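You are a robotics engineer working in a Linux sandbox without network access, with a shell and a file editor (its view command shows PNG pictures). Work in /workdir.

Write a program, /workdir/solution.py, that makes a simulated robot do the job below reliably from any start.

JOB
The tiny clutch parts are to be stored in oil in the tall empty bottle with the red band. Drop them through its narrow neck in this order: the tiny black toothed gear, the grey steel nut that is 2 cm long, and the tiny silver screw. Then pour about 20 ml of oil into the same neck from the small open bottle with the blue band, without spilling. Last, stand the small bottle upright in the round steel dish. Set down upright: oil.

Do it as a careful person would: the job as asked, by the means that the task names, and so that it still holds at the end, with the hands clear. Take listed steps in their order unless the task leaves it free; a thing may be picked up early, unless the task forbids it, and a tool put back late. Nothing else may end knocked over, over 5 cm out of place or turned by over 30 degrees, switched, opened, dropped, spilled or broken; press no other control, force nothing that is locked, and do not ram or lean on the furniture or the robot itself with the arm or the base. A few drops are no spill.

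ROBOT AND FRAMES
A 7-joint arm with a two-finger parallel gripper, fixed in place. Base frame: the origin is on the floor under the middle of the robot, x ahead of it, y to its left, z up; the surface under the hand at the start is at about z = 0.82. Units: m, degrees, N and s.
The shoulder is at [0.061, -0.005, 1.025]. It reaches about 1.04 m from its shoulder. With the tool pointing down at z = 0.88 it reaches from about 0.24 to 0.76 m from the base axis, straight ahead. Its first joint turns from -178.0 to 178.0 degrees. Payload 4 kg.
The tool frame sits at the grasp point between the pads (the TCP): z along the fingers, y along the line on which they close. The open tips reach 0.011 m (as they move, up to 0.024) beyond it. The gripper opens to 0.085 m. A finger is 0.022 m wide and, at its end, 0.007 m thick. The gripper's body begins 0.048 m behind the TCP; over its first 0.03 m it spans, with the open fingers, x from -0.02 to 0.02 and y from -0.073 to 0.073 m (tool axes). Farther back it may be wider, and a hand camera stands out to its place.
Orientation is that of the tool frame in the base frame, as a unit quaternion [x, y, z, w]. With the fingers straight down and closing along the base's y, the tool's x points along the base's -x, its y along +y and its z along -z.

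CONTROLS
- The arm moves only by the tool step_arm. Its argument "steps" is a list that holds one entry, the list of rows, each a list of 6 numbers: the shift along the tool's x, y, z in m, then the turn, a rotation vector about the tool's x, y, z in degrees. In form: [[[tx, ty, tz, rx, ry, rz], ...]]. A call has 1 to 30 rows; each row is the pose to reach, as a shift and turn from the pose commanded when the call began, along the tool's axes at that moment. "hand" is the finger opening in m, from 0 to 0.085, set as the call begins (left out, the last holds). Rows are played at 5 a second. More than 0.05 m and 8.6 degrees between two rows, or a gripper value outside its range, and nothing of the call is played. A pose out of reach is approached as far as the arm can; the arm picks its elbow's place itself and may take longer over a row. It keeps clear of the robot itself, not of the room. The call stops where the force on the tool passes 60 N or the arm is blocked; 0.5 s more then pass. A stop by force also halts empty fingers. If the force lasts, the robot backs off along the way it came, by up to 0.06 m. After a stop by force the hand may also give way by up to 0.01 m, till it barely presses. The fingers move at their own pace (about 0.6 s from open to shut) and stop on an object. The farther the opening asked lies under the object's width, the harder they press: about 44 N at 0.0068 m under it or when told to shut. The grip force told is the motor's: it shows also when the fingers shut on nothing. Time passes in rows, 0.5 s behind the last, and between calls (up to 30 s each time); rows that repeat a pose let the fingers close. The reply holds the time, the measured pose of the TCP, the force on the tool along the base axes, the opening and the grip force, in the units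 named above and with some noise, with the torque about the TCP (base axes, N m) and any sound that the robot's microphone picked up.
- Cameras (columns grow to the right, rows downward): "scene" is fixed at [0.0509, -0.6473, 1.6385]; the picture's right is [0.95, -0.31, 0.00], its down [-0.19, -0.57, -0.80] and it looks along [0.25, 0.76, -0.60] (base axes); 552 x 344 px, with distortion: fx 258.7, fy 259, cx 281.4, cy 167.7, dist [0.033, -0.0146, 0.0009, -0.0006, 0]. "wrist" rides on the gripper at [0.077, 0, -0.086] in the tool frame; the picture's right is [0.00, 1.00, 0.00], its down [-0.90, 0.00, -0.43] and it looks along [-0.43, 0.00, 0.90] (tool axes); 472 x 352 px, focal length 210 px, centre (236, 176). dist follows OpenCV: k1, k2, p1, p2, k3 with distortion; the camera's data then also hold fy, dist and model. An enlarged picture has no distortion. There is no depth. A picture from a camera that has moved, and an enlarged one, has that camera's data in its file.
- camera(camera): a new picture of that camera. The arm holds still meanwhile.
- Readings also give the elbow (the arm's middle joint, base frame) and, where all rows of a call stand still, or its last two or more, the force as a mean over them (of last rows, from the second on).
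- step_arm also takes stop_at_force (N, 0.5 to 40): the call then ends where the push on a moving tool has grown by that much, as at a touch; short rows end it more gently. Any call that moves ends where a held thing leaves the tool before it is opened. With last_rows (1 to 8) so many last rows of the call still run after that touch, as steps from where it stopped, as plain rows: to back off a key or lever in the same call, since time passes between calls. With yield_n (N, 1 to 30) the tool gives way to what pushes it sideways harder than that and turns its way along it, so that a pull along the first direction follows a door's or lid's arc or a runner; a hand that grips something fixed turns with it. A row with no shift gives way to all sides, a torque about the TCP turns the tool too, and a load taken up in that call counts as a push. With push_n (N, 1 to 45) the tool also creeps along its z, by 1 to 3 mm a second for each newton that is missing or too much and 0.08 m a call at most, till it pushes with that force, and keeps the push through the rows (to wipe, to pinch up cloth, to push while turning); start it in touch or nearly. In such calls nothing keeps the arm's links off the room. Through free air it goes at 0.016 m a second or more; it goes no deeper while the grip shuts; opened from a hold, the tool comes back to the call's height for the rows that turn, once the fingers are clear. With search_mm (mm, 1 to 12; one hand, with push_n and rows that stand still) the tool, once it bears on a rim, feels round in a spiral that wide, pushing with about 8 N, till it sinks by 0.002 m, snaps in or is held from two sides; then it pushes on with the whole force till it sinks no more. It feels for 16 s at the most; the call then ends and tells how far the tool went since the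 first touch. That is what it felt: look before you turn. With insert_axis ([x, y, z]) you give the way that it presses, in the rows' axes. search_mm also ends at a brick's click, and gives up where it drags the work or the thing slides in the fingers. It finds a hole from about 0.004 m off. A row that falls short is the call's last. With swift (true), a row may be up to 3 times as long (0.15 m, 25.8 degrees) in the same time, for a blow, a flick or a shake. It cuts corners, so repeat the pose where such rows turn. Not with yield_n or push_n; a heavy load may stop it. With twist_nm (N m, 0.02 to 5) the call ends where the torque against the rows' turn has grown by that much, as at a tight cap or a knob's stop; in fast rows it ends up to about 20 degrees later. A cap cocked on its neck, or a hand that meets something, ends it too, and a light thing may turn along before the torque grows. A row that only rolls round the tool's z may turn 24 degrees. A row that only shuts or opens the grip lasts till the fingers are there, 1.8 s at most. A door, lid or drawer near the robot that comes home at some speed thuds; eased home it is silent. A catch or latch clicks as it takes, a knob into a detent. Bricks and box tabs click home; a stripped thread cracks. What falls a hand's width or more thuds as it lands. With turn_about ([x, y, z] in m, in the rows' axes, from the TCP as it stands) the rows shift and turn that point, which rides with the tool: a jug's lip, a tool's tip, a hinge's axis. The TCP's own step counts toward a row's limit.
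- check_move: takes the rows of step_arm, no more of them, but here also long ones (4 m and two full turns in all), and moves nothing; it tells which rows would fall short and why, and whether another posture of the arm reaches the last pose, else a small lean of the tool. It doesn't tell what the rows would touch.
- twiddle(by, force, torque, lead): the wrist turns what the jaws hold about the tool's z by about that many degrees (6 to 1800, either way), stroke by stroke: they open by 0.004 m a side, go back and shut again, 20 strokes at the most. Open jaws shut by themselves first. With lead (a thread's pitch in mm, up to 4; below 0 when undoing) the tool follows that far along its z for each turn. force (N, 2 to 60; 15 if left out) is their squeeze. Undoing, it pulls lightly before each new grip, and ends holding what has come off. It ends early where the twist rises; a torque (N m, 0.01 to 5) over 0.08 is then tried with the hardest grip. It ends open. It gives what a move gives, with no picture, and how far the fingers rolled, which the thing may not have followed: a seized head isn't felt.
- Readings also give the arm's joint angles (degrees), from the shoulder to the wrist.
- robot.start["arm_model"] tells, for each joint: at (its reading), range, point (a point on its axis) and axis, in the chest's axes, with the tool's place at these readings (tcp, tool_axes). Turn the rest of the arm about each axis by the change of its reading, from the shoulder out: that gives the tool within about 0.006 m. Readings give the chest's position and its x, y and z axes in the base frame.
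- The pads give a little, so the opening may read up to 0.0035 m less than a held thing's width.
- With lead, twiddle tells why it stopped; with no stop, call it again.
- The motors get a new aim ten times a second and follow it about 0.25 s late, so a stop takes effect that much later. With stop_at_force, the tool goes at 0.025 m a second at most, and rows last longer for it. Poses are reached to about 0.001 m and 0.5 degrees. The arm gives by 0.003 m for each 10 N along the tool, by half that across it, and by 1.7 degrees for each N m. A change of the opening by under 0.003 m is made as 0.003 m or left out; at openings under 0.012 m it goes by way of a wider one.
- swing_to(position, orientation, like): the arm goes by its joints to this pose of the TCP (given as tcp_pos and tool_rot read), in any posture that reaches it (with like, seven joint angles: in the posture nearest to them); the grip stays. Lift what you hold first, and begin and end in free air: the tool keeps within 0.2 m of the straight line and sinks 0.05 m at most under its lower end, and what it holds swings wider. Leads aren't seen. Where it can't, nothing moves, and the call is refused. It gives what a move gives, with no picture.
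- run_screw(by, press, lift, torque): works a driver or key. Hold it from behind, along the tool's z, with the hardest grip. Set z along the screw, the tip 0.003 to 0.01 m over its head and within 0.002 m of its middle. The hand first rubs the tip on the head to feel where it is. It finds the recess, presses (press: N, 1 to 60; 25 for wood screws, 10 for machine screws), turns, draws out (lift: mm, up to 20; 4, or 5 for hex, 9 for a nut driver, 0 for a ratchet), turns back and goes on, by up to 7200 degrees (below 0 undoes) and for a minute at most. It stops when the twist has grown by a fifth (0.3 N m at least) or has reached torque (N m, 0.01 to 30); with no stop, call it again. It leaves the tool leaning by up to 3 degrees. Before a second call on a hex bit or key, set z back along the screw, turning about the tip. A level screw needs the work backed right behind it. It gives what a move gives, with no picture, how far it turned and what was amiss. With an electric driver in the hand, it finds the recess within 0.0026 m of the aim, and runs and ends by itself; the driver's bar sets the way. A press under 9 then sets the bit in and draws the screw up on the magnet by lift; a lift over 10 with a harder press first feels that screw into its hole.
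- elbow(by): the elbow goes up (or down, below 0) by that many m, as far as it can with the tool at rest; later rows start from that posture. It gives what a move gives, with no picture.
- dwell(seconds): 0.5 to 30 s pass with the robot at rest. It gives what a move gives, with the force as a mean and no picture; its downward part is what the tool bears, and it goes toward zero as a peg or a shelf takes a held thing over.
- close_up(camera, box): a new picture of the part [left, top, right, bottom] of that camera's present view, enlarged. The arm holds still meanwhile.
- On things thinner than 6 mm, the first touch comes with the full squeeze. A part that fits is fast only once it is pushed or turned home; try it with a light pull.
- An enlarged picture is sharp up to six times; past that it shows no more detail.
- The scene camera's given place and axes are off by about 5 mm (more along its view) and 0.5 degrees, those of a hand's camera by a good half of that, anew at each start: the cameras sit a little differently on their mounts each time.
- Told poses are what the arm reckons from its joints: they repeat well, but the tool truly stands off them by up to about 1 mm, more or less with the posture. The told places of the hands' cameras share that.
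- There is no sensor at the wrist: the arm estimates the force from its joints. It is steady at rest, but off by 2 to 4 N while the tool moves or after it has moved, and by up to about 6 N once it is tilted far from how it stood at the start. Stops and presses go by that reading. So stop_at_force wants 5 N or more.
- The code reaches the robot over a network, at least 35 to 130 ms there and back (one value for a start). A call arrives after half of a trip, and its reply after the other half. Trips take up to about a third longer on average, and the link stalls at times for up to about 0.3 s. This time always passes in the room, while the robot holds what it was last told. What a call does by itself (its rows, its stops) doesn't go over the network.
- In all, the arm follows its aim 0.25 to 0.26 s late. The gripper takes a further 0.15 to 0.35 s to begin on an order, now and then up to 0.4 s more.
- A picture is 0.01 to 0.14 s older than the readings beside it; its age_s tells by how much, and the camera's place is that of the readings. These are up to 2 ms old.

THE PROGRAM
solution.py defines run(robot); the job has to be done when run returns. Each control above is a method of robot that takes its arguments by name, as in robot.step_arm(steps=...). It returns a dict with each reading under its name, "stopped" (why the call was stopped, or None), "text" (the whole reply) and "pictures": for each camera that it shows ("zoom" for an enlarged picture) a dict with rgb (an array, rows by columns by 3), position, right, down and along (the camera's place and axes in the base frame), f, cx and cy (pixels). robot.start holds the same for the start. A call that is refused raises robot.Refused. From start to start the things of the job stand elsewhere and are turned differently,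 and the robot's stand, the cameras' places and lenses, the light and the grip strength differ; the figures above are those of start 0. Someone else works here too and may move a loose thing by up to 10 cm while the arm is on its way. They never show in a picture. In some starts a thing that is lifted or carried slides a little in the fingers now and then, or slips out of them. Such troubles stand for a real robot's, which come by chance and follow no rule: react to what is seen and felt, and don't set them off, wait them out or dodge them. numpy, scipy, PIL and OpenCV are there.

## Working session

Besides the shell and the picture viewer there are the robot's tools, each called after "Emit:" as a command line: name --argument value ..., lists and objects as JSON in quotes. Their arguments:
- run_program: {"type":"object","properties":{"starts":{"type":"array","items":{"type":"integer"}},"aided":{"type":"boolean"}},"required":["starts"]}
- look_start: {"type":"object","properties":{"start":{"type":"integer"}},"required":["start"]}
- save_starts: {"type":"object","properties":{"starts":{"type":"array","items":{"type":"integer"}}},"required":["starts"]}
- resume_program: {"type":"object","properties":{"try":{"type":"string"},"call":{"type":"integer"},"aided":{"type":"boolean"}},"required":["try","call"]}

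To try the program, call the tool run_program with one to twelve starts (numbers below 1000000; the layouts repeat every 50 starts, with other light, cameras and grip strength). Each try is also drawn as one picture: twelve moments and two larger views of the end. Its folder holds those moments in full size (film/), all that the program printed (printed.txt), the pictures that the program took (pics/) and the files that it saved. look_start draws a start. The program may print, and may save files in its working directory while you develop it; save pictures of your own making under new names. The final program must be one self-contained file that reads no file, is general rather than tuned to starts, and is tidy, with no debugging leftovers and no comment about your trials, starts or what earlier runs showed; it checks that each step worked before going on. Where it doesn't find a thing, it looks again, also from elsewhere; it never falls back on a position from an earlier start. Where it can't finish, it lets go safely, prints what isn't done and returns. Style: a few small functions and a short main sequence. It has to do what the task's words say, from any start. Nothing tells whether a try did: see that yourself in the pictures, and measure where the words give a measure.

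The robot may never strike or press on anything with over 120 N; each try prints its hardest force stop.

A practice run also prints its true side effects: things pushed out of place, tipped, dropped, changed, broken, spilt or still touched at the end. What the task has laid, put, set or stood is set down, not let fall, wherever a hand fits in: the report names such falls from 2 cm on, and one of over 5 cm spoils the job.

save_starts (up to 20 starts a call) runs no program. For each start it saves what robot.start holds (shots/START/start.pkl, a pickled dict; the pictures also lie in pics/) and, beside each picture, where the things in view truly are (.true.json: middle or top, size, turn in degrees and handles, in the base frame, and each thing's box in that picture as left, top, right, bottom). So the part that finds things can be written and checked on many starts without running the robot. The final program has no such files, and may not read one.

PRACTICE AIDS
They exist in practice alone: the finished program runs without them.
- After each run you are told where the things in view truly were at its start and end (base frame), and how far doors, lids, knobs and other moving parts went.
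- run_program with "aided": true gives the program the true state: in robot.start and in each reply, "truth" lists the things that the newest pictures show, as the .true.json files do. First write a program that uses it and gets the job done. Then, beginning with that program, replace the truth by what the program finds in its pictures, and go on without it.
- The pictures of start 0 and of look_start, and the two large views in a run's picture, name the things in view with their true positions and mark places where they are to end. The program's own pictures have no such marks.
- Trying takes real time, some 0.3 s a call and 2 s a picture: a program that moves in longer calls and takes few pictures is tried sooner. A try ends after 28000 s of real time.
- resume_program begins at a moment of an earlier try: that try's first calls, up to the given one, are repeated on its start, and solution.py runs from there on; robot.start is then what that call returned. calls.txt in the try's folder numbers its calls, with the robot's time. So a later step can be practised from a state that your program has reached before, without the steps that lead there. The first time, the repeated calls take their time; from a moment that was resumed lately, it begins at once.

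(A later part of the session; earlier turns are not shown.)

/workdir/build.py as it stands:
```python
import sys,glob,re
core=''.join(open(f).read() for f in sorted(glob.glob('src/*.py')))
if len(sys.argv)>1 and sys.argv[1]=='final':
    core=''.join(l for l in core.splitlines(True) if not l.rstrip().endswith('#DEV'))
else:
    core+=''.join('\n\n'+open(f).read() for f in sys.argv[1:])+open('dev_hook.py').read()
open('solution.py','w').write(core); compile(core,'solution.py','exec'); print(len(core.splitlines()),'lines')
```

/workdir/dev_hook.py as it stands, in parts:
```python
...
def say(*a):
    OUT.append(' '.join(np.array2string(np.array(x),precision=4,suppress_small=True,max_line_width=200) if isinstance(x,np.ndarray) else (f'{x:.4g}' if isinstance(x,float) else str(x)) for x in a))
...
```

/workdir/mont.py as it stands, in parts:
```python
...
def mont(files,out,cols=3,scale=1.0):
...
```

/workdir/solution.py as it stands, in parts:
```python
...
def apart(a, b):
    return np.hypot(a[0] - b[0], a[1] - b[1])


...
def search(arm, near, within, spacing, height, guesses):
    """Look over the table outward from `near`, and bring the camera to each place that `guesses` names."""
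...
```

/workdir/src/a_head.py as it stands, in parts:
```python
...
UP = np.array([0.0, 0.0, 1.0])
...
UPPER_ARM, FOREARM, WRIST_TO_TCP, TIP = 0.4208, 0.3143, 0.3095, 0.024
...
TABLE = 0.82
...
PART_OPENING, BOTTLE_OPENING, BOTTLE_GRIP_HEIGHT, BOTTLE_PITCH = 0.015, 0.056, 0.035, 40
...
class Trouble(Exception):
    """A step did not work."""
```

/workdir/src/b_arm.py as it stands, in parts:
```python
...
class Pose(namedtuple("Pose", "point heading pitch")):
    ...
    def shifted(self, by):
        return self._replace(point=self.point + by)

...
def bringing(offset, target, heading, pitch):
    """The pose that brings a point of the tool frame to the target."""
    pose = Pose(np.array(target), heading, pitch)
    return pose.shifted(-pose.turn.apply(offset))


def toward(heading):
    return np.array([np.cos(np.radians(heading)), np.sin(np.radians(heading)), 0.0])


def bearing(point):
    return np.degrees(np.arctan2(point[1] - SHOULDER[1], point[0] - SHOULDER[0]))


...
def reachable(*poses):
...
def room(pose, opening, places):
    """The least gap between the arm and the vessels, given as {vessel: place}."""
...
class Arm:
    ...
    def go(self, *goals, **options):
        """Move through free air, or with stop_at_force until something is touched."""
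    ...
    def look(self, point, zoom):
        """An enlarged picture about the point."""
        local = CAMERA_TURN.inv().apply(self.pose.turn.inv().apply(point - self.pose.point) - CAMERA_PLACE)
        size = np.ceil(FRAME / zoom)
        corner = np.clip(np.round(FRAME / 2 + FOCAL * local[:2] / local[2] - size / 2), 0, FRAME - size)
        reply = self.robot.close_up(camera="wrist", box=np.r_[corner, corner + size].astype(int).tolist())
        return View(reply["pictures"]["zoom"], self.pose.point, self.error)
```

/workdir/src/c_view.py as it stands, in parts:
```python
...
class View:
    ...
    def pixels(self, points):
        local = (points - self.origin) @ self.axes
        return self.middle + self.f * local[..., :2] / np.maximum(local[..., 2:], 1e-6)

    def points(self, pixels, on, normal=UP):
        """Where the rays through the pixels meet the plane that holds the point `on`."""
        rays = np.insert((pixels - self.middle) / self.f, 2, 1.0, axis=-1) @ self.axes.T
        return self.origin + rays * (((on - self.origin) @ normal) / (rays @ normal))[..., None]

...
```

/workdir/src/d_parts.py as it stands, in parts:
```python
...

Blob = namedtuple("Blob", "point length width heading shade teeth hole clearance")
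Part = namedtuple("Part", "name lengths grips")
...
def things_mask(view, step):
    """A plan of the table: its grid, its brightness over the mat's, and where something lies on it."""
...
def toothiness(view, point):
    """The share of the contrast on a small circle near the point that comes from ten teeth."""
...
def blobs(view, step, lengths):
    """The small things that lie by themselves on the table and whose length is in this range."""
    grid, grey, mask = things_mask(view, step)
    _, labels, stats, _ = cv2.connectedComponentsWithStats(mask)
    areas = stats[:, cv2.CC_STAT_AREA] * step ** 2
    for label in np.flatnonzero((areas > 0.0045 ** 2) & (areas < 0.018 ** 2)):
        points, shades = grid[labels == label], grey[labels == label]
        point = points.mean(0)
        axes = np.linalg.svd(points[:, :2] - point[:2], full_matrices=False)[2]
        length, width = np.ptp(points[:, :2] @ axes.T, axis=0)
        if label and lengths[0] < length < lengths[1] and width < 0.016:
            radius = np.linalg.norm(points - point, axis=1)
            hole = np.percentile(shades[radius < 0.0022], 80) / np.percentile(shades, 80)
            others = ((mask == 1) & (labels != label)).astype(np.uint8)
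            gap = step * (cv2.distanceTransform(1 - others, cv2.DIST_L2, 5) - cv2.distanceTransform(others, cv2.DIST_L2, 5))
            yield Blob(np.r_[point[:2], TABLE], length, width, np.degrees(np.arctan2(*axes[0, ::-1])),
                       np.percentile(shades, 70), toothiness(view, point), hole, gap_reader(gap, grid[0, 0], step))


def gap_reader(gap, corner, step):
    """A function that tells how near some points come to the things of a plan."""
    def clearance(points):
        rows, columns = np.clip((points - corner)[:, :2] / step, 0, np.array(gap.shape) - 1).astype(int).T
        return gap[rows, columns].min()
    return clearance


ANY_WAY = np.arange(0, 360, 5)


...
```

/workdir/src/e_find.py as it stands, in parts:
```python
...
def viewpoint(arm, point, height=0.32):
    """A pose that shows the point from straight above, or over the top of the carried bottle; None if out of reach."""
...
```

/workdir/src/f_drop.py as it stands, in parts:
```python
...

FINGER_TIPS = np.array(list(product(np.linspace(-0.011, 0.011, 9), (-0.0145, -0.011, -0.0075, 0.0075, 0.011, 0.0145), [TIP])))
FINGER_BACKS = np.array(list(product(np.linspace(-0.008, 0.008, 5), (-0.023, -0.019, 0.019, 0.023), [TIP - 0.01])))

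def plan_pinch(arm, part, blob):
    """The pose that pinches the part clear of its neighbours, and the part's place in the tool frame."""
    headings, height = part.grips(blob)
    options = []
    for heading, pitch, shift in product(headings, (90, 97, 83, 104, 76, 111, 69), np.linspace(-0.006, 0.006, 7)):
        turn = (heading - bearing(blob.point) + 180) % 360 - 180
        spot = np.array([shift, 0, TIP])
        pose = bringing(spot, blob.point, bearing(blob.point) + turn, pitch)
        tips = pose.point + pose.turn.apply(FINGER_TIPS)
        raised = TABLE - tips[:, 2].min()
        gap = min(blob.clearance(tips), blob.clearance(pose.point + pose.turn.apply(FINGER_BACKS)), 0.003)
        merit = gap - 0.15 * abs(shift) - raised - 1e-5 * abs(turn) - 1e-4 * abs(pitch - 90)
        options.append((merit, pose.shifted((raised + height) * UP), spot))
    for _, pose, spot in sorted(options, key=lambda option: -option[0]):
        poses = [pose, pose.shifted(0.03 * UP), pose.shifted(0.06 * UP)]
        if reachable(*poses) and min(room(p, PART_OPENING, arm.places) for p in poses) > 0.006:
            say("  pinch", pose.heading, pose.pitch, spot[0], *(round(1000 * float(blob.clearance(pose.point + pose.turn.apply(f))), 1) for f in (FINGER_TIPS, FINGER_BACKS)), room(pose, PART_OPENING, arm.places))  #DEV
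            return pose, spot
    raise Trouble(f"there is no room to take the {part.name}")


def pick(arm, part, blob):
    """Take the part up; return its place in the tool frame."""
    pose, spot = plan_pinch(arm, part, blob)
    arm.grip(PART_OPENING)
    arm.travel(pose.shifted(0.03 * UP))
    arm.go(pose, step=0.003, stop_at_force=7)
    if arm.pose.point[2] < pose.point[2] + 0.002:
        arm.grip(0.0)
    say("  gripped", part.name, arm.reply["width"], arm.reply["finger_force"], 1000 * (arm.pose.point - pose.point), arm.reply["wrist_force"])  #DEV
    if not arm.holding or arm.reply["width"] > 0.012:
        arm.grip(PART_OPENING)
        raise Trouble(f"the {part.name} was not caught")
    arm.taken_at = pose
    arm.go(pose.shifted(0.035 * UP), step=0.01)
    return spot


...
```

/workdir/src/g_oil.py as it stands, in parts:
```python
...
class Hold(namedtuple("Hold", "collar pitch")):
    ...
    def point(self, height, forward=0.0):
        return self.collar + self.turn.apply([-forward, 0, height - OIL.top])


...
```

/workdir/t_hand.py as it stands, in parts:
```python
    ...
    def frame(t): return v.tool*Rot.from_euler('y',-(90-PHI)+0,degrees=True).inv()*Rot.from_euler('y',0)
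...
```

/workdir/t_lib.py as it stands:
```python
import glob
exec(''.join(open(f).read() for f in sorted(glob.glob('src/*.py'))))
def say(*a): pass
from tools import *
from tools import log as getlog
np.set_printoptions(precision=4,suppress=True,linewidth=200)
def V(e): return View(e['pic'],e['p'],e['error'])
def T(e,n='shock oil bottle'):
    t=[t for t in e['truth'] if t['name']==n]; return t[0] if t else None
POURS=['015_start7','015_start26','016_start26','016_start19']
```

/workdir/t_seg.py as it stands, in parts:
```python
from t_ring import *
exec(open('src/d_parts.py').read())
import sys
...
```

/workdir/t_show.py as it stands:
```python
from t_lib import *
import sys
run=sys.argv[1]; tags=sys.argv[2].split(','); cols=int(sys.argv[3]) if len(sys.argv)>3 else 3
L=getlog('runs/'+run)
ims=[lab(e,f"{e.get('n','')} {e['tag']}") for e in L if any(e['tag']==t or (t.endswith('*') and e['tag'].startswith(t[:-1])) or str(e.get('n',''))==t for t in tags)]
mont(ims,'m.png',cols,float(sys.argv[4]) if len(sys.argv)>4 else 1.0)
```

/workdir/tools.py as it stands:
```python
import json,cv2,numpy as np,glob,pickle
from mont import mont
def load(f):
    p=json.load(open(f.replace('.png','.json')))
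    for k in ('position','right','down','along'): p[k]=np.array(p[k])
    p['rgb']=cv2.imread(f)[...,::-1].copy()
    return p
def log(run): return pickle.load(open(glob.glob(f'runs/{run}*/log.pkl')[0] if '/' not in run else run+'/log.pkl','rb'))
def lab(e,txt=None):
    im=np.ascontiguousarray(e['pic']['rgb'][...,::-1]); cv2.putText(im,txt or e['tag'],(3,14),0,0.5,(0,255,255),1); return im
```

```bash
cd /workdir && python - <<'E'
s=open('src/d_parts.py').read()
s=s.replace('"point length width heading shade teeth hole clearance"','"point length width heading shade teeth hole"')
a=s.index('            others = (('); b=s.index('ANY_WAY =')
s=s[:a]+'''            yield Blob(np.r_[point[:2], TABLE], length, width, np.degrees(np.arctan2(*axes[0, ::-1])),
                       np.percentile(shades, 70), toothiness(view, point), hole)


def clearance(view, points, step=0.0003):
    """How far the view shows the points to be from the things on the table; below zero where they may touch."""
    grid, _, mask = things_mask(view, step)
    gap = step * (cv2.distanceTransform(1 - mask, cv2.DIST_L2, 5) - cv2.distanceTransform(mask, cv2.DIST_L2, 5))
    cells = (view.points(view.pixels(points), grid[0, 0]) - grid[0, 0])[..., :2] / step
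    cells = np.clip(cells.round(), 0, np.array(gap.shape) - 1).astype(int)
    return gap[cells[..., 0], cells[..., 1]]


'''+s[b:]
open('src/d_parts.py','w').write(s)
s=open('src/f_drop.py').read()
a=s.index('FINGER_TIPS ='); b=s.index('def pick(')
s=s[:a]+'''FINGERS = np.array([(x, side * (PART_OPENING / 2 + thickness), TIP - up)
                    for wide, thickness, up in ((0.011, 0.0035, 0), (0.011, 0.007, 0), (0.009, 0.012, 0.0045), (0.009, 0.017, 0.021))
                    for x in np.linspace(-wide, wide, 9) for side in (-1, 1)])


def plan_pinch(arm, part, blob, views):
    """The pose that pinches the part clear of its neighbours, and the part's place in the tool frame."""
    headings, height = part.grips(blob)
    options, costs = [], []
    for heading, pitch, shift in product(headings, (90, 97, 83, 104, 76, 111, 69), np.linspace(-0.006, 0.006, 7)):
        turn, spot = (heading - bearing(blob.point) + 180) % 360 - 180, np.array([shift, 0, TIP])
        pose = bringing(spot, blob.point, bearing(blob.point) + turn, pitch)
        raised = TABLE - (pose.point + pose.turn.apply(FINGERS))[:, 2].min()
        options.append((pose.shifted((raised + height) * UP), spot))
        costs.append(0.15 * abs(shift) + raised + 1e-5 * abs(turn) + 1e-4 * abs(pitch - 90))
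    fingers = np.array([pose.point + pose.turn.apply(FINGERS) for pose, _ in options])
    gaps = np.max([clearance(view, fingers) for view in views], axis=0).min(1)
    for k in np.argsort(costs - np.minimum(gaps, 0.003)):
        poses = [options[k][0].shifted(up * UP) for up in (0, 0.03, 0.06)]
        if reachable(*poses) and min(room(pose, PART_OPENING, arm.places) for pose in poses) > 0.008:
            say("  pinch", poses[0].heading, poses[0].pitch, options[k][1][0], float(gaps[k]), room(poses[0], PART_OPENING, arm.places))  #DEV
            return options[k]
    raise Trouble(f"there is no room to take the {part.name}")


def views_of(arm, point):
    """Pictures of a point from above and from both sides."""
    for aside in (0, 0.11, -0.11):
        pose = viewpoint(arm, point + aside * toward(bearing(point) + 90))
        if pose:
            arm.go(pose)
            yield arm.look(point, 5)


'''+s[b:]
s=s.replace("plan_pinch(arm, part, blob)\n","plan_pinch(arm, part, blob, list(views_of(arm, blob.point)))\n")
open('src/f_drop.py','w').write(s)
E
python build.py
```

```text
929 lines
```

Emit:
run_program --starts '[0]' --aided true

```text
start 0: the program ran to its end; ended at 378 s after 301 calls; force stops 0; side effects: none; picture: runs/018_start0/film.png
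truly, at the start (base frame, m): fuel bottle middle [0.377, -0.053, 0.904], turned -76.0 degrees; shock oil bottle middle [0.348, 0.44, 0.864], turned 131.0 degrees; steel parts dish middle [0.549, -0.203, 0.832], turned -93.0 degrees; front foam wheel middle [0.616, 0.273, 0.85], turned -57.0 degrees; exhaust coupler middle [0.655, 0.215, 0.833], turned -90.0 degrees; front left suspension arm middle [0.652, 0.289, 0.841], turned to -0.0 degrees (shut 0.0, open 4.0); front belt pulley middle [0.671, 0.237, 0.842], turned to 1.4 degrees (shut 0.0, open 360.0); exhaust coupler middle [0.668, 0.2, 0.833], turned -90.0 degrees; exhaust coupler middle [0.681, 0.183, 0.833], turned -90.0 degrees
truly, at the end (base frame, m): fuel bottle middle [0.377, -0.054, 0.904], turned -76.0 degrees; shock oil bottle middle [0.55, -0.202, 0.868], turned 103.0 degrees; steel parts dish middle [0.549, -0.203, 0.832], turned -93.0 degrees; nitro engine middle [0.702, -0.087, 0.865], turned -110.0 degrees; bench scale tare button middle [0.694, -0.42, 0.839], slid to -0.0 (shut 0.0, open 0.002); clutch shoe middle [0.667, 0.096, 0.822], turned -51.0 degrees; rear foam wheel middle [0.759, 0.054, 0.85], turned -57.0 degrees; bench scale middle [0.78, -0.365, 0.829], turned -90.0 degrees
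truly, parts that move: front left suspension arm turns from 0 (shut) to 4 (open) degrees: -0 at the start, -0 to -0 on the way, -0 at the end; front belt pulley turns from 0 (shut) to 360 (open) degrees: 1.4 at the start, 1.4 to 1.4 on the way, 1.4 at the end; rear belt pulley turns from 0 (shut) to 360 (open) degrees: 1.9 at the start, 1.9 to 1.9 on the way, 1.9 at the end; rear left suspension arm turns from 0 (shut) to 4 (open) degrees: -0 at the start, -0 to -0 on the way, -0 at the end; brake lever turns from 0 (shut) to 25 (open) degrees: -0 at the start, -0 to -0 on the way, -0 at the end; bench scale tare button slides from 0 (shut) to 2 (open) mm: -0 at the start, -0 to -0 on the way, -0 at the end; tank lid turns from 0 (shut) to 85 (open) degrees: -0 at the start, -0 to -0 on the way, -0 at the end; front left steering knuckle turns from -18 (shut) to 18 (open) degrees: -0 at the start, -0 to -0 on the way, -0 at the end
```

```bash
cd /workdir; cut -c1-170 runs/018_start0/log.txt | grep -v "blob.*False\|track\|blue\|sight tall" | head -70
```

```text
STEP find the bottles and the dish 0
calibration [-2.6004  0.5093 -4.8027 -1.2684  0.9524  1.3904] 0.109 6
  sight oil bottle [1.0081] 90 [-0.3  0.2]
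  sight dish [1.0063] 0 [0.2 0.1]
STEP drop in the gear 79.7
  blob gear [0.6535 0.1398] 9.3 9 [1.67 0.93 0.23] True pinion gear 1.0
  pinch -10 90 0.006 0.001499 0.2392
  gripped gear 0.0088 43.8 [0.9183 0.3108 0.4   ] [-1.2, 0.7, -0.7]
  drop 0.0088 pinion gear off neck [ 0.  0. 89.]
STEP drop in the nut 163.8
  blob nut [0.6681 0.1551] 10.5 10.1 [1.57 0.07 1.06] True clutch nut 1.4
  pinch 5 90 0.004 0.001259 0.2457
  gripped nut 0.0085 43.7 [-0.3652 -0.1235  0.5   ] [-0.1, 1.0, -0.6]
  drop 0.0085 clutch nut off neck [ 0.  0. 92.]
  heard 128 thud
STEP drop in the screw 209.5
  blob screw [0.5796 0.1677] 9.6 5.5 [1.71 0.05 1.04] True clutch screw 1.7
  pinch 1.987 90 0 0.006 0.2061
  gripped screw 0.0088 44.1 [-0.0685 -0.2885  0.6   ] [0.4, 0.4, 1.3]
  drop 0.0085 clutch screw off neck [-1.  0. 90.]
  heard 159 thud
STEP pour the oil 253.2
  sight oil bottle [1.0081] 90 [-0.4  0.2]
  side 0.3631 -30
  sight oil bottle [1.0078] 90 [-0.3 -0.6]
  gripped bottle 0.0364 44.1
LEVEL 45.75 0.02826 outer 45.75
  onset 80 92.26
LEVEL 25.75 0.03891 outer 25.75
STEP stand the oil bottle in the dish 350.3
  sight dish [0.828] 0 [-0.8  1.1]
  side 0.07273 20
  side 0.07273 20
  side 0.07273 20
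  STOP 295 play<set_down<stand_in_dish<attempt stopped in row 9: the force on the tool changed by as much as was aske [0.5586, -0.2031, 0.8581]
  set [ 0.714  -0.5679 -0.6737] stopped in row 9: the force on the tool changed by as much as was asked; the commanded pose now lies on the row's line, as far along as th
  sight oil bottle [1.0077] 90 [-0.2  0. ]
  sight dish [0.8185] 0 [0.2 0.1]
end 301 377.6
```

```bash
cd /workdir && cp solution.py sol_v1_dev.py && cat > t_sum.py <<'E'
import sys,re,glob
from t_lib import *
for r in sorted(sum((glob.glob(f'runs/{a}*') for a in sys.argv[1:]),[])):
    txt=open(r+'/log.txt').read(); L=getlog(r); last={}
    for e in L:
        for t in e['truth']:
            if t['centre']: last[t['name']]=t
    ins=[]
    if 'fuel bottle' in last:
        F=last['fuel bottle']['centre']
        ins=[f"{1000*apart(last[n]['centre'],F):.0f}/{1000*(last[n]['centre'][2]-TABLE):.0f}" for n in ('pinion gear','clutch nut','clutch screw') if n in last]
    lv=[(float(a),float(b)) for a,b in re.findall(r'LEVEL (\S+) \S+ outer (\S+)',txt)]
    print(r[5:],'parts',ins,'levels',lv,'ml',round(lv[0][1]-lv[-1][1],1) if lv else None,'onset',re.findall(r'onset (\S+)',txt),'thuds',txt.count('thud'),'slides',len(re.findall(r'track.*True',txt)),'cal',re.findall(r'calibration.*\] (\S+ \d)',txt),txt.splitlines()[-1])
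    for l in txt.splitlines():
        if re.search('trouble|TROUBLE|MOVED|Error|STOP(?!.*set_down)',l): print('     ',l[:150])
E
python t_sum.py 018; python t_show.py 018_start0 "drop*" 3
```

```text
018_start0 parts ['0/8', '17/8', '17/6'] levels [(45.75, 45.75), (25.75, 25.75)] ml 20.0 onset ['80'] thuds 2 slides 2 cal ['0.109 6'] end 301 377.6
```

View /workdir/runs/018_start0/film.png

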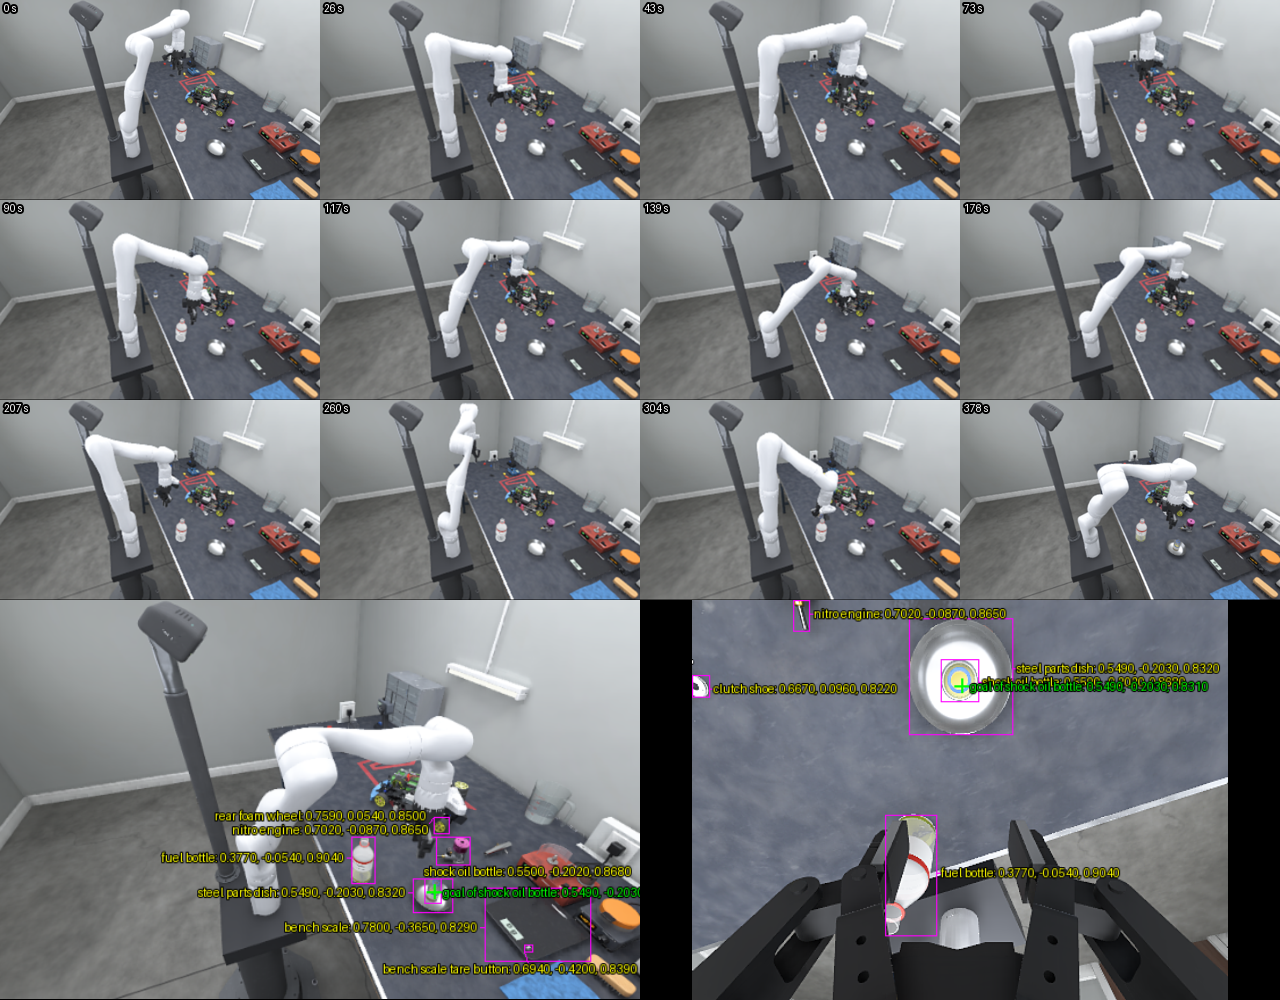

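Emit:
run_program --starts '[3,7,8,21,24,26]' --aided true

```text
start 3: the program ran to its end; ended at 295 s after 204 calls; force stops 0; side effects: oil bottle is still touched; picture: runs/019_start3/film.png
truly, at the start (base frame, m): fuel bottle middle [0.473, 0.177, 0.904], turned -148.0 degrees; shock oil bottle middle [0.385, 0.199, 0.864], turned -162.0 degrees; steel parts dish middle [0.612, -0.254, 0.832], turned 69.0 degrees
truly, at the end (base frame, m): fuel bottle middle [0.473, 0.177, 0.904], turned -148.0 degrees; clutch nut middle [0.479, 0.197, 0.828], turned -53.0 degrees; shock oil bottle middle [0.397, 0.319, 1.05], turned 163.0 degrees; steel parts dish middle [0.612, -0.254, 0.832], turned 69.0 degrees; front foam wheel middle [0.666, 0.223, 0.85], turned -57.0 degrees; front left suspension arm middle [0.702, 0.239, 0.841], turned to -0.0 degrees (shut 0.0, open 4.0); front belt pulley middle [0.721, 0.187, 0.842], turned to 1.4 degrees (shut 0.0, open 360.0); exhaust coupler middle [0.705, 0.165, 0.833], turned -90.0 degrees; exhaust coupler middle [0.717, 0.15, 0.833], turned -90.0 degrees; front right suspension arm middle [0.775, 0.286, 0.841], turned to -0.0 degrees (shut 0.0, open 4.0); exhaust coupler middle [0.731, 0.133, 0.833], turned -90.0 degrees
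truly, parts that move: front left suspension arm turns from 0 (shut) to 4 (open) degrees: -0 at the start, -0 to -0 on the way, -0 at the end; front belt pulley turns from 0 (shut) to 360 (open) degrees: 1.4 at the start, 1.4 to 1.4 on the way, 1.4 at the end; tank lid turns from 0 (shut) to 85 (open) degrees: -0 at the start, -0 to -0 on the way, -0 at the end; front right suspension arm turns from 0 (shut) to 4 (open) degrees: -0 at the start, -0 to -0 on the way, -0 at the end; rear belt pulley turns from 0 (shut) to 360 (open) degrees: 1.9 at the start, 1.9 to 1.9 on the way, 1.9 at the end; bench scale tare button slides from 0 (shut) to 2 (open) mm: -0 at the start, -0 to -0 on the way, -0 at the end; rear left suspension arm turns from 0 (shut) to 4 (open) degrees: -0 at the start, -0 to -0 on the way, -0 at the end; front right steering knuckle turns from -18 (shut) to 18 (open) degrees: -0 at the start, -0 to -0 on the way, -0 at the end
Stopped, as the oil bottle is not seen in the hand. Not done: pour the oil, stand the oil bottle in the dish.

start 7: the program ran to its end; ended at 338 s after 272 calls; force stops 0; side effects: none; picture: runs/019_start7/film.png
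truly, at the start (base frame, m): fuel bottle middle [0.379, -0.131, 0.904], turned 176.0 degrees; shock oil bottle middle [0.466, -0.111, 0.864], turned 80.0 degrees; steel parts dish middle [0.547, -0.218, 0.832], turned 107.0 degrees
truly, at the end (base frame, m): fuel bottle middle [0.379, -0.131, 0.904], turned 176.0 degrees; shock oil bottle middle [0.549, -0.217, 0.868], turned -149.0 degrees; steel parts dish middle [0.547, -0.218, 0.832], turned 107.0 degrees; nitro engine middle [0.702, -0.187, 0.865], turned -110.0 degrees; clutch shoe middle [0.667, -0.004, 0.822], turned -51.0 degrees; thrust ring middle [0.692, -0.016, 0.821], turned -90.0 degrees; cup washer middle [0.683, 0.001, 0.821], turned -90.0 degrees; clutch shoe middle [0.669, 0.022, 0.822], turned -54.0 degrees; rear foam wheel middle [0.759, -0.046, 0.85], turned -57.0 degrees; clutch bell middle [0.722, 0.008, 0.833], turned -90.0 degrees; flywheel middle [0.695, 0.046, 0.826], turned -54.0 degrees; exhaust coupler middle [0.681, 0.083, 0.833], turned -90.0 degrees; exhaust coupler middle [0.667, 0.1, 0.833], turned -90.0 degrees; battery box lid middle [0.717, 0.11, 0.86], turned -57.0 degrees; front foam wheel middle [0.616, 0.173, 0.85], turned -57.0 degrees
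truly, parts that move: front belt pulley turns from 0 (shut) to 360 (open) degrees: 1.4 at the start, 1.4 to 1.4 on the way, 1.4 at the end; front left suspension arm turns from 0 (shut) to 4 (open) degrees: -0 at the start, -0 to -0 on the way, -0 at the end; rear belt pulley turns from 0 (shut) to 360 (open) degrees: 1.9 at the start, 1.9 to 1.9 on the way, 1.9 at the end; tank lid turns from 0 (shut) to 85 (open) degrees: -0 at the start, -0 to -0 on the way, -0 at the end; rear left suspension arm turns from 0 (shut) to 4 (open) degrees: -0 at the start, -0 to -0 on the way, -0 at the end; front left steering knuckle turns from -18 (shut) to 18 (open) degrees: -0 at the start, -0 to -0 on the way, -0 at the end; front left tie rod turns from -20 (shut) to 20 (open) degrees: 0 at the start, 0 to 0 on the way, 0 at the end; front right suspension arm turns from 0 (shut) to 4 (open) degrees: -0 at the start, -0 to -0 on the way, -0 at the end

start 8: the program ran to its end; ended at 1110 s after 638 calls; force stops 0; side effects: none; picture: runs/019_start8/film.png
truly, at the start (base frame, m): fuel bottle middle [0.492, 0.046, 0.904], turned -160.0 degrees; shock oil bottle middle [0.446, 0.306, 0.864], turned 90.0 degrees; steel parts dish middle [0.541, -0.399, 0.832], turned -62.0 degrees
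truly, at the end (base frame, m): fuel bottle middle [0.492, 0.045, 0.904], turned -161.0 degrees; shock oil bottle middle [0.542, -0.399, 0.868], turned 19.0 degrees; steel parts dish middle [0.541, -0.399, 0.832], turned -62.0 degrees; nitro engine middle [0.702, -0.187, 0.865], turned -110.0 degrees; bench scale middle [0.78, -0.465, 0.829], turned -90.0 degrees; shop rag middle [0.663, -0.667, 0.823], its own corners [[0.558, -0.569, 0.823], [0.563, -0.766, 0.823], [0.761, -0.762, 0.824], [0.757, -0.565, 0.823]], 100% lying open
truly, parts that move: tank lid turns from 0 (shut) to 85 (open) degrees: -0 at the start, -0 to -0 on the way, -0 at the end; rear belt pulley turns from 0 (shut) to 360 (open) degrees: 1.9 at the start, 1.9 to 1.9 on the way, 1.9 at the end; front belt pulley turns from 0 (shut) to 360 (open) degrees: 1.4 at the start, 1.4 to 1.4 on the way, 1.4 at the end; front left steering knuckle turns from -18 (shut) to 18 (open) degrees: -0 at the start, -0 to -0 on the way, -0 at the end; rear left suspension arm turns from 0 (shut) to 4 (open) degrees: -0 at the start, -0 to -0 on the way, -0 at the end; brake lever turns from 0 (shut) to 25 (open) degrees: -0 at the start, -0 to -0 on the way, -0 at the end; front left suspension arm turns from 0 (shut) to 4 (open) degrees: -0 at the start, -0 to -0 on the way, -0 at the end; front right tie rod turns from -20 (shut) to 20 (open) degrees: 0 at the start, 0 to 0 on the way, 0 at the end

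start 21: the program ran to its end; ended at 434 s after 344 calls; force stops 0; side effects: none; picture: runs/019_start21/film.png
truly, at the start (base frame, m): fuel bottle middle [0.436, -0.185, 0.904], turned -72.0 degrees; shock oil bottle middle [0.436, 0.354, 0.864], turned -64.0 degrees; steel parts dish middle [0.592, -0.298, 0.832], turned 146.0 degrees
truly, at the end (base frame, m): fuel bottle middle [0.436, -0.185, 0.904], turned -72.0 degrees; shock oil bottle middle [0.592, -0.297, 0.868], turned -76.0 degrees; steel parts dish middle [0.592, -0.298, 0.832], turned 146.0 degrees; nitro engine middle [0.752, -0.137, 0.865], turned -110.0 degrees; bench scale middle [0.83, -0.415, 0.829], turned -90.0 degrees; clutch shoe middle [0.717, 0.046, 0.822], turned -51.0 degrees; rear foam wheel middle [0.809, 0.004, 0.85], turned -57.0 degrees; clutch shoe middle [0.719, 0.073, 0.822], turned -54.0 degrees
truly, parts that move: rear belt pulley turns from 0 (shut) to 360 (open) degrees: 1.9 at the start, 1.9 to 1.9 on the way, 1.9 at the end; tank lid turns from 0 (shut) to 85 (open) degrees: -0 at the start, -0 to -0 on the way, -0 at the end; front left suspension arm turns from 0 (shut) to 4 (open) degrees: -0 at the start, -0 to -0 on the way, -0 at the end; front right suspension arm turns from 0 (shut) to 4 (open) degrees: -0 at the start, -0 to -0 on the way, -0 at the end; bench scale tare button slides from 0 (shut) to 2 (open) mm: -0 at the start, -0 to -0 on the way, -0 at the end; rear left suspension arm turns from 0 (shut) to 4 (open) degrees: -0 at the start, -0 to -0 on the way, -0 at the end; front belt pulley turns from 0 (shut) to 360 (open) degrees: 1.4 at the start, 1.4 to 1.4 on the way, 1.4 at the end; front right steering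 knuckle turns from -18 (shut) to 18 (open) degrees: -0 at the start, -0 to -0 on the way, -0 at the end

start 24: the program ran to its end; ended at 378 s after 281 calls; force stops 0; side effects: none; picture: runs/019_start24/film.png
truly, at the start (base frame, m): fuel bottle middle [0.375, -0.157, 0.904], turned -39.0 degrees; shock oil bottle middle [0.523, 0.338, 0.864], turned 70.0 degrees; steel parts dish middle [0.571, -0.363, 0.832], turned 172.0 degrees
truly, at the end (base frame, m): fuel bottle middle [0.375, -0.157, 0.904], turned -39.0 degrees; shock oil bottle middle [0.572, -0.364, 0.868], turned 38.0 degrees; steel parts dish middle [0.571, -0.363, 0.832], turned 172.0 degrees; nitro engine middle [0.702, -0.187, 0.865], turned -110.0 degrees; bench scale tare button middle [0.694, -0.52, 0.839], slid to -0.0 (shut 0.0, open 0.002); bench scale middle [0.78, -0.465, 0.829], turned -90.0 degrees; clutch shoe middle [0.667, -0.004, 0.822], turned -51.0 degrees; rear foam wheel middle [0.759, -0.046, 0.85], turned -57.0 degrees; thrust ring middle [0.692, -0.016, 0.821], turned -90.0 degrees; clutch shoe middle [0.669, 0.022, 0.822], turned -54.0 degrees
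truly, parts that move: front belt pulley turns from 0 (shut) to 360 (open) degrees: 1.4 at the start, 1.4 to 1.4 on the way, 1.4 at the end; rear belt pulley turns from 0 (shut) to 360 (open) degrees: 1.9 at the start, 1.9 to 1.9 on the way, 1.9 at the end; tank lid turns from 0 (shut) to 85 (open) degrees: -0 at the start, -0 to -0 on the way, -0 at the end; front left suspension arm turns from 0 (shut) to 4 (open) degrees: -0 at the start, -0 to -0 on the way, -0 at the end; rear left suspension arm turns from 0 (shut) to 4 (open) degrees: -0 at the start, -0 to -0 on the way, -0 at the end; front right suspension arm turns from 0 (shut) to 4 (open) degrees: -0 at the start, -0 to -0 on the way, -0 at the end; front right steering knuckle turns from -18 (shut) to 18 (open) degrees: -0 at the start, -0 to -0 on the way, -0 at the end; front left steering knuckle turns from -18 (shut) to 18 (open) degrees: -0 at the start, -0 to -0 on the way, -0 at the end

start 26: the program ran to its end; ended at 327 s after 274 calls; force stops 0; side effects: none; picture: runs/019_start26/film.png
truly, at the start (base frame, m): fuel bottle middle [0.426, -0.04, 0.904], turned 96.0 degrees; shock oil bottle middle [0.259, 0.1, 0.864], turned -99.0 degrees; steel parts dish middle [0.504, -0.242, 0.832], turned -80.0 degrees
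truly, at the end (base frame, m): fuel bottle middle [0.426, -0.04, 0.904], turned 96.0 degrees; shock oil bottle middle [0.505, -0.241, 0.868], turned -34.0 degrees; steel parts dish middle [0.504, -0.242, 0.832], turned -80.0 degrees; nitro engine middle [0.652, -0.137, 0.865], turned -110.0 degrees; clutch shoe middle [0.617, 0.046, 0.822], turned -51.0 degrees; thrust ring middle [0.642, 0.034, 0.821], turned -90.0 degrees; cup washer middle [0.633, 0.051, 0.821], turned -90.0 degrees; rear foam wheel middle [0.709, 0.004, 0.85], turned -57.0 degrees; clutch shoe middle [0.619, 0.072, 0.822], turned -54.0 degrees; clutch bell middle [0.672, 0.058, 0.833], turned -90.0 degrees; rear left suspension arm middle [0.733, 0.021, 0.839], turned to -0.0 degrees (shut 0.0, open 4.0); flywheel middle [0.645, 0.096, 0.826], turned -54.0 degrees; rear belt pulley middle [0.717, 0.057, 0.852], turned to 1.9 degrees (shut 0.0, open 360.0); exhaust coupler middle [0.631, 0.133, 0.833], turned -90.0 degrees
truly, parts that move: front belt pulley turns from 0 (shut) to 360 (open) degrees: 1.4 at the start, 1.4 to 1.4 on the way, 1.4 at the end; front left suspension arm turns from 0 (shut) to 4 (open) degrees: -0 at the start, -0 to -0 on the way, -0 at the end; rear belt pulley turns from 0 (shut) to 360 (open) degrees: 1.9 at the start, 1.9 to 1.9 on the way, 1.9 at the end; rear left suspension arm turns from 0 (shut) to 4 (open) degrees: -0 at the start, -0 to -0 on the way, -0 at the end; brake lever turns from 0 (shut) to 25 (open) degrees: -0 at the start, -0 to -0 on the way, -0 at the end; tank lid turns from 0 (shut) to 85 (open) degrees: -0 at the start, -0 to -0 on the way, -0 at the end; front left steering knuckle turns from -18 (shut) to 18 (open) degrees: -0 at the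 start, -0 to -0 on the way, -0 at the end; front left tie rod turns from -20 (shut) to 20 (open) degrees: 0 at the start, 0 to 0 on the way, 0 at the end
```

```bash
cd /workdir; python t_sum.py 019
```

```text
019_start21 parts ['1/8', '16/8', '18/6'] levels [(41.5, 41.5), (22.5, 22.5)] ml 19.0 onset ['83'] thuds 4 slides 0 cal ['0.0842 6'] end 344 434.3
        STOP 127 play<travel<drop<store_part stopped in row 10: the held thing left the tool; the commanded pose is [0.513, -0.1415, 1.0584]
        trouble what the fingers held slipped out
        MOVED 129 clutch nut [0.719, 0.105, 0.83] [0.567, -0.109, 0.83]
019_start24 parts ['0/8', '20/9', '21/6'] levels [(52.25, 52.25), (34.0, 34.0)] ml 18.2 onset ['76'] thuds 3 slides 1 cal ['0.08777 6'] end 281 377.6
019_start26 parts ['4/8', '13/8', '24/6'] levels [(49.75, 49.75), (30.75, 30.75)] ml 19.0 onset ['78'] thuds 3 slides 0 cal ['0.1246 6'] end 274 326.5
        MOVED 105 pinion gear [0.427, -0.039, 0.828] [0.429, -0.042, 0.828]
019_start3 parts ['1/8', '21/8', '22/6'] levels [] ml None onset [] thuds 3 slides 0 cal ['0.1063 6'] end 204 293.9
      TROUBLE the oil bottle is not seen in the hand <module><_run_code<_run_module_as_main
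      TROUBLE the oil bottle is not seen in the hand <module><_run_code<_run_module_as_main
      TROUBLE the oil bottle is not seen in the hand <module><_run_code<_run_module_as_main
      TROUBLE the oil bottle is not seen in the hand <module><_run_code<_run_module_as_main
      TROUBLE the oil bottle is not seen in the hand <module><_run_code<_run_module_as_main
      TROUBLE the oil bottle is not seen in the hand <module><_run_code<_run_module_as_main
      TROUBLE the oil bottle is not seen in the hand <module><_run_code<_run_module_as_main
      TROUBLE the oil bottle is not seen in the hand <module><_run_code<_run_module_as_main
019_start7 parts ['1/8', '17/8', '9/8'] levels [(50.5, 50.5), (30.5, 30.5)] ml 20.0 onset ['80'] thuds 3 slides 0 cal ['0.1177 6'] end 272 337.6
019_start8 parts ['2/8', '17/8', '26/6'] levels [(46.0, 46.0), (26.0, 26.0)] ml 20.0 onset ['80'] thuds 4 slides 1 cal ['0.1083 6', '0.1234 6'] end 638 1110
      TROUBLE the tall bottle was not found <module><_run_code<_run_module_as_main
        MOVED 320 pinion gear [0.492, 0.046, 0.828] [0.493, 0.043, 0.828]
        STOP 345 play<pick<store_part<attempt stopped in row 11: the force on the tool changed by as much as was ask [0.5835, 0.0677, 0.8458]
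        trouble the screw was not caught
        STOP 364 play<rise<travel<drop<store_part stopped in row 6: the held thing left the tool; the commanded pose is  [0.5837, 0.0659, 1.0501]
        trouble what the fingers held slipped out
        MOVED 366 clutch screw [0.579, 0.065, 0.822] [0.554, 0.105, 0.822]
      TROUBLE the tall bottle was not found <module><_run_code<_run_module_as_main
```

```bash
cd /workdir
grep -n -A12 "STEP pour" runs/019_start3/log.txt | cut -c1-160; grep -n "sight tall\|STEP\|TROUBLE" runs/019_start8/log.txt | cut -c1-70 | awk 'NR<14 || /TROUBLE|STEP/'; grep -n -B2 -A2 "gripped screw" runs/019_start8/log.txt | cut -c1-150; python - <<'E'
from t_lib import *
L=getlog('runs/019_start3'); ims=[lab(e,f"{e['n']} {e['tag'][:20]}") for e in L if e['tag'].startswith('track')][:4]
L=getlog('runs/019_start8'); ims+=[lab(e,f"{e['n']} {e['tag'][:20]}") for e in L if T(e,'fuel bottle')][:8]
mont(ims,'m.png',4,0.85)
E
```

```text
40:STEP pour the oil 258.1
41-  sight oil bottle [1.0077] 90 [0.  0.1]
42-  side 0.03973 -50
43-  sight oil bottle [1.0078] 90 [-0.1 -0. ]
44-  gripped bottle 0.0372 34.5
45-  track [1.0075 0.2599 0.2063] [ 27.9097   0.0125 -23.1205] 38.87 90 False tilt -0.264 0
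46-TROUBLE the oil bottle is not seen in the hand <module><_run_code<_run_module_as_main
47-  sight tall bottle [0.8659] 60 [-0.2  0.7]
48-TROUBLE the oil bottle is not seen in the hand <module><_run_code<_run_module_as_main
49-  sight tall bottle [0.8495] 60 [-0.1  0.6]
50-TROUBLE the oil bottle is not seen in the hand <module><_run_code<_run_module_as_main
51-  sight tall bottle [0.8635] 50 [-0.2  0.6]
52-TROUBLE the oil bottle is not seen in the hand <module><_run_code<_run_module_as_main
1:STEP find the bottles and the dish 0
2:  sight tall bottle [0.938] 90 [2.1 0.4]
3:  sight tall bottle [0.5238] 61 [1.1 0.8]
4:  sight tall bottle [0.7776] 78 [ 0.4 -0.2]
5:  sight tall bottle [0.9356] 90 [0.8 0.7]
6:  sight tall bottle [0.9329] 90 [2.  0.8]
7:  sight tall bottle [0.9209] 90 [ 1.2 -0.6]
8:  sight tall bottle [0.7739] 84 [1.1 0.6]
10:  no sight tall bottle []
11:TROUBLE the tall bottle was not found <module><_run_code<_run_modul
12:  sight tall bottle [0.9981] 90 [1.3 0. ]
13:  sight tall bottle [0.4801] 62 [ 0.6 -0. ]
14:  sight tall bottle [0.8104] 84 [0.6 0.2]
23:STEP drop in the gear 467.6
42:STEP drop in the nut 571.3
53:STEP drop in the screw 622.1
73:STEP pour the oil 718.2
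90:TROUBLE the tall bottle was not found <module><_run_code<_run_modul
165:STEP stand the oil bottle in the dish 1084
55-  pinch -0.6879 97 0 0.006 0.0098
56-  STOP 345 play<pick<store_part<attempt stopped in row 11: the force on the tool changed by as much as was ask [0.5835, 0.0677, 0.8458]
57:  gripped screw 0 16.6 [0.5807 1.0728 4.2383] [-0.3, 0.9, 5.4]
58-  trouble the screw was not caught
59-  blob screw [0.5801 0.0665] 8.8 5.5 [1.5  0.02 1.  ] True clutch screw 1.8
60-  pinch -13.98 97 -0.002 0.006232 0.009508
61:  gripped screw 0.0079 26.9 [ 0.1415 -0.1052  1.2383] [-0.7, 0.3, 2.5]
62-  STOP 364 play<rise<travel<drop<store_part stopped in row 6: the held thing left the tool; the commanded pose is  [0.5837, 0.0659, 1.0501]
63-  heard 364 thud
--
66-  blob screw [0.5553 0.1045] 9.2 6.4 [1.24 0.07 1.02] True clutch screw 1.4
67-  pinch 47.54 97 -0.002 0.005938 0.008631
68:  gripped screw 0.0091 11.1 [0.1919 0.5023 1.2383] [-1.0, 1.1, 5.1]
69-  sight tall bottle [0.8096] 85 [ 0.8 -0.7]
70-  drop 0.0091 clutch screw off neck [-1.  0. 89.]
```

View /workdir/m.png

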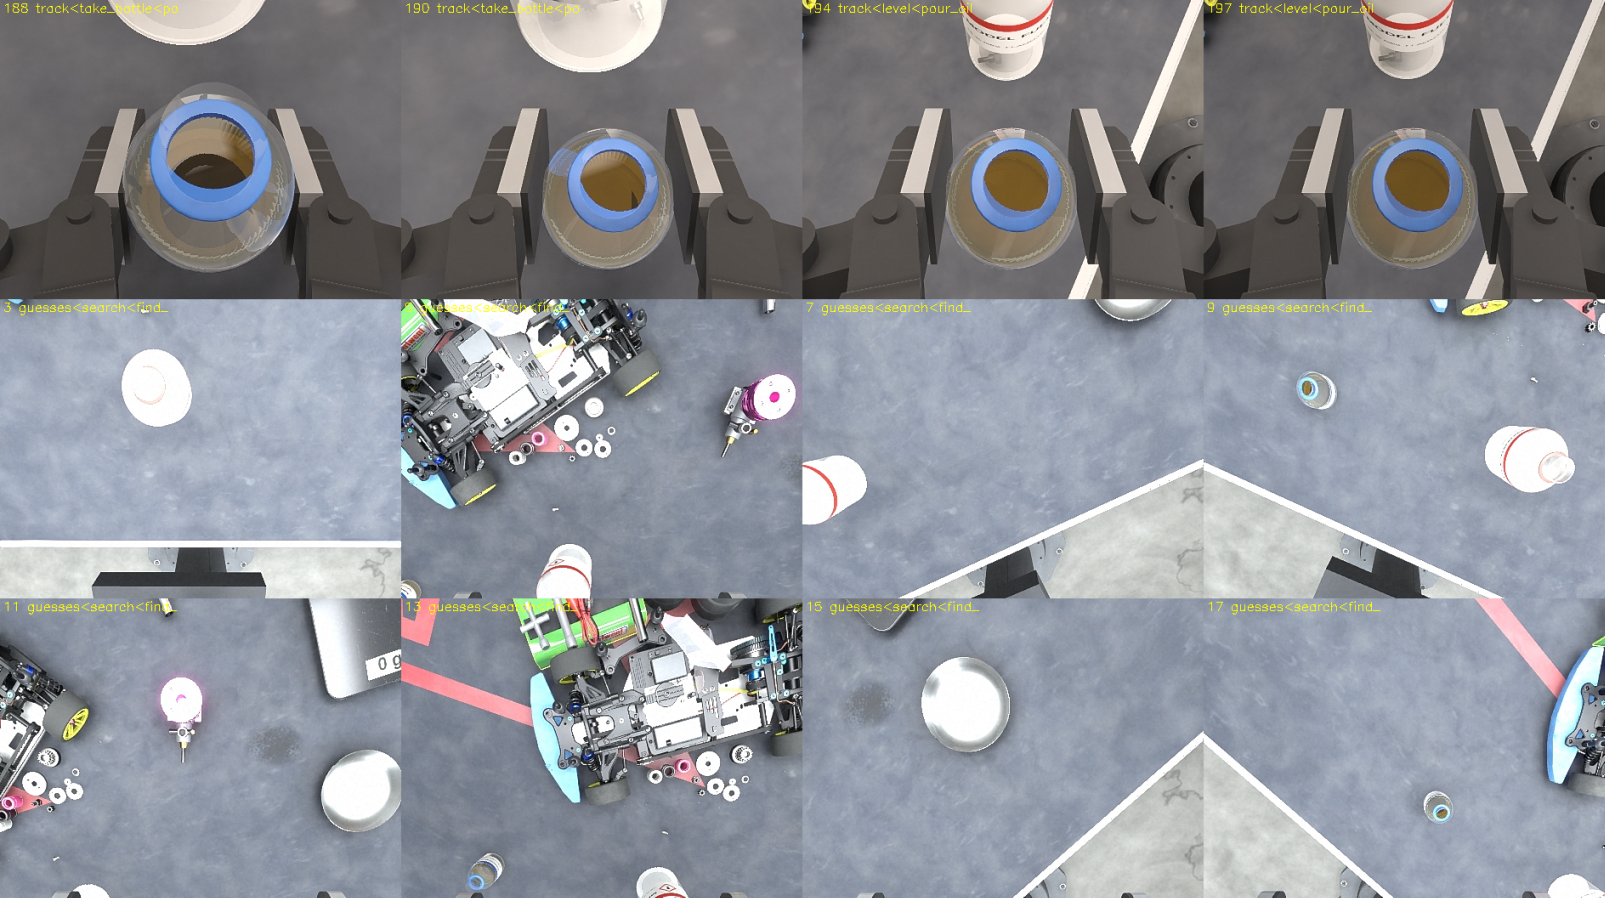

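```bash
cd /workdir && sed -n 186,192p runs/019_start3/calls.txt | cut -c1-200; sed -n 73,100p runs/019_start8/log.txt | grep -v track | cut -c1-100 | uniq -c | head -20; python - <<'E'
from t_lib import *
L=getlog('runs/019_start3')
for e in L:
    if e['n'] in (188,190,194): print(e['n'],e['p'],T(e)['centre'],T(e)['tilt'],e['width'])
L=getlog('runs/019_start8'); S=[e for e in L if e['tag'].startswith('sight<pour')]; print([e['n'] for e in S])
ims=[lab(e,f"{e['n']} {e['tag'][:20]}") for e in S[:5]+[e for e in L if 335<e['n']<364 and 'find_part' in e['tag'][:9]][:3]]
mont(ims,'m.png',4,0.85)
E
```

```text
186 278.2 s step_arm
187 280.3 s step_arm
188 280.4 s close_up
189 282.4 s step_arm
190 282.4 s close_up
191 285.1 s step_arm
192 288.6 s step_arm
      1 STEP pour the oil 718.2
      1   no sight oil bottle [0.5392]
      1   sight oil bottle [1.0066] 90 [0.8 0.8]
      1   side 0.1677 -30
      1   sight oil bottle [1.0067] 90 [0.1 0.4]
      1   gripped bottle 0.0372 26.7
      7   no sight tall bottle []
      1   no sight tall bottle [0.5603]
      1   no sight tall bottle []
      1 TROUBLE the tall bottle was not found <module><_run_code<_run_module_as_main
      1   sight tall bottle [0.4136] 54 [0.4 0.7]
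      1 LEVEL 46 0.03876 outer 46
      1   sight tall bottle [0.7871] 75 [ 1.  -0.3]
      1   sight tall bottle [0.7883] 86 [ 1.2 -0.6]
188 [0.3859 0.199  0.8551] [0.386, 0.199, 0.864] 0 0.0372
190 [0.3845 0.1996 0.8849] [0.385, 0.2, 0.865] 3 0.0364
194 [0.3989 0.3182 1.0698] [0.399, 0.318, 1.049] 3 0.0364
[418, 524, 535, 538, 541]
```

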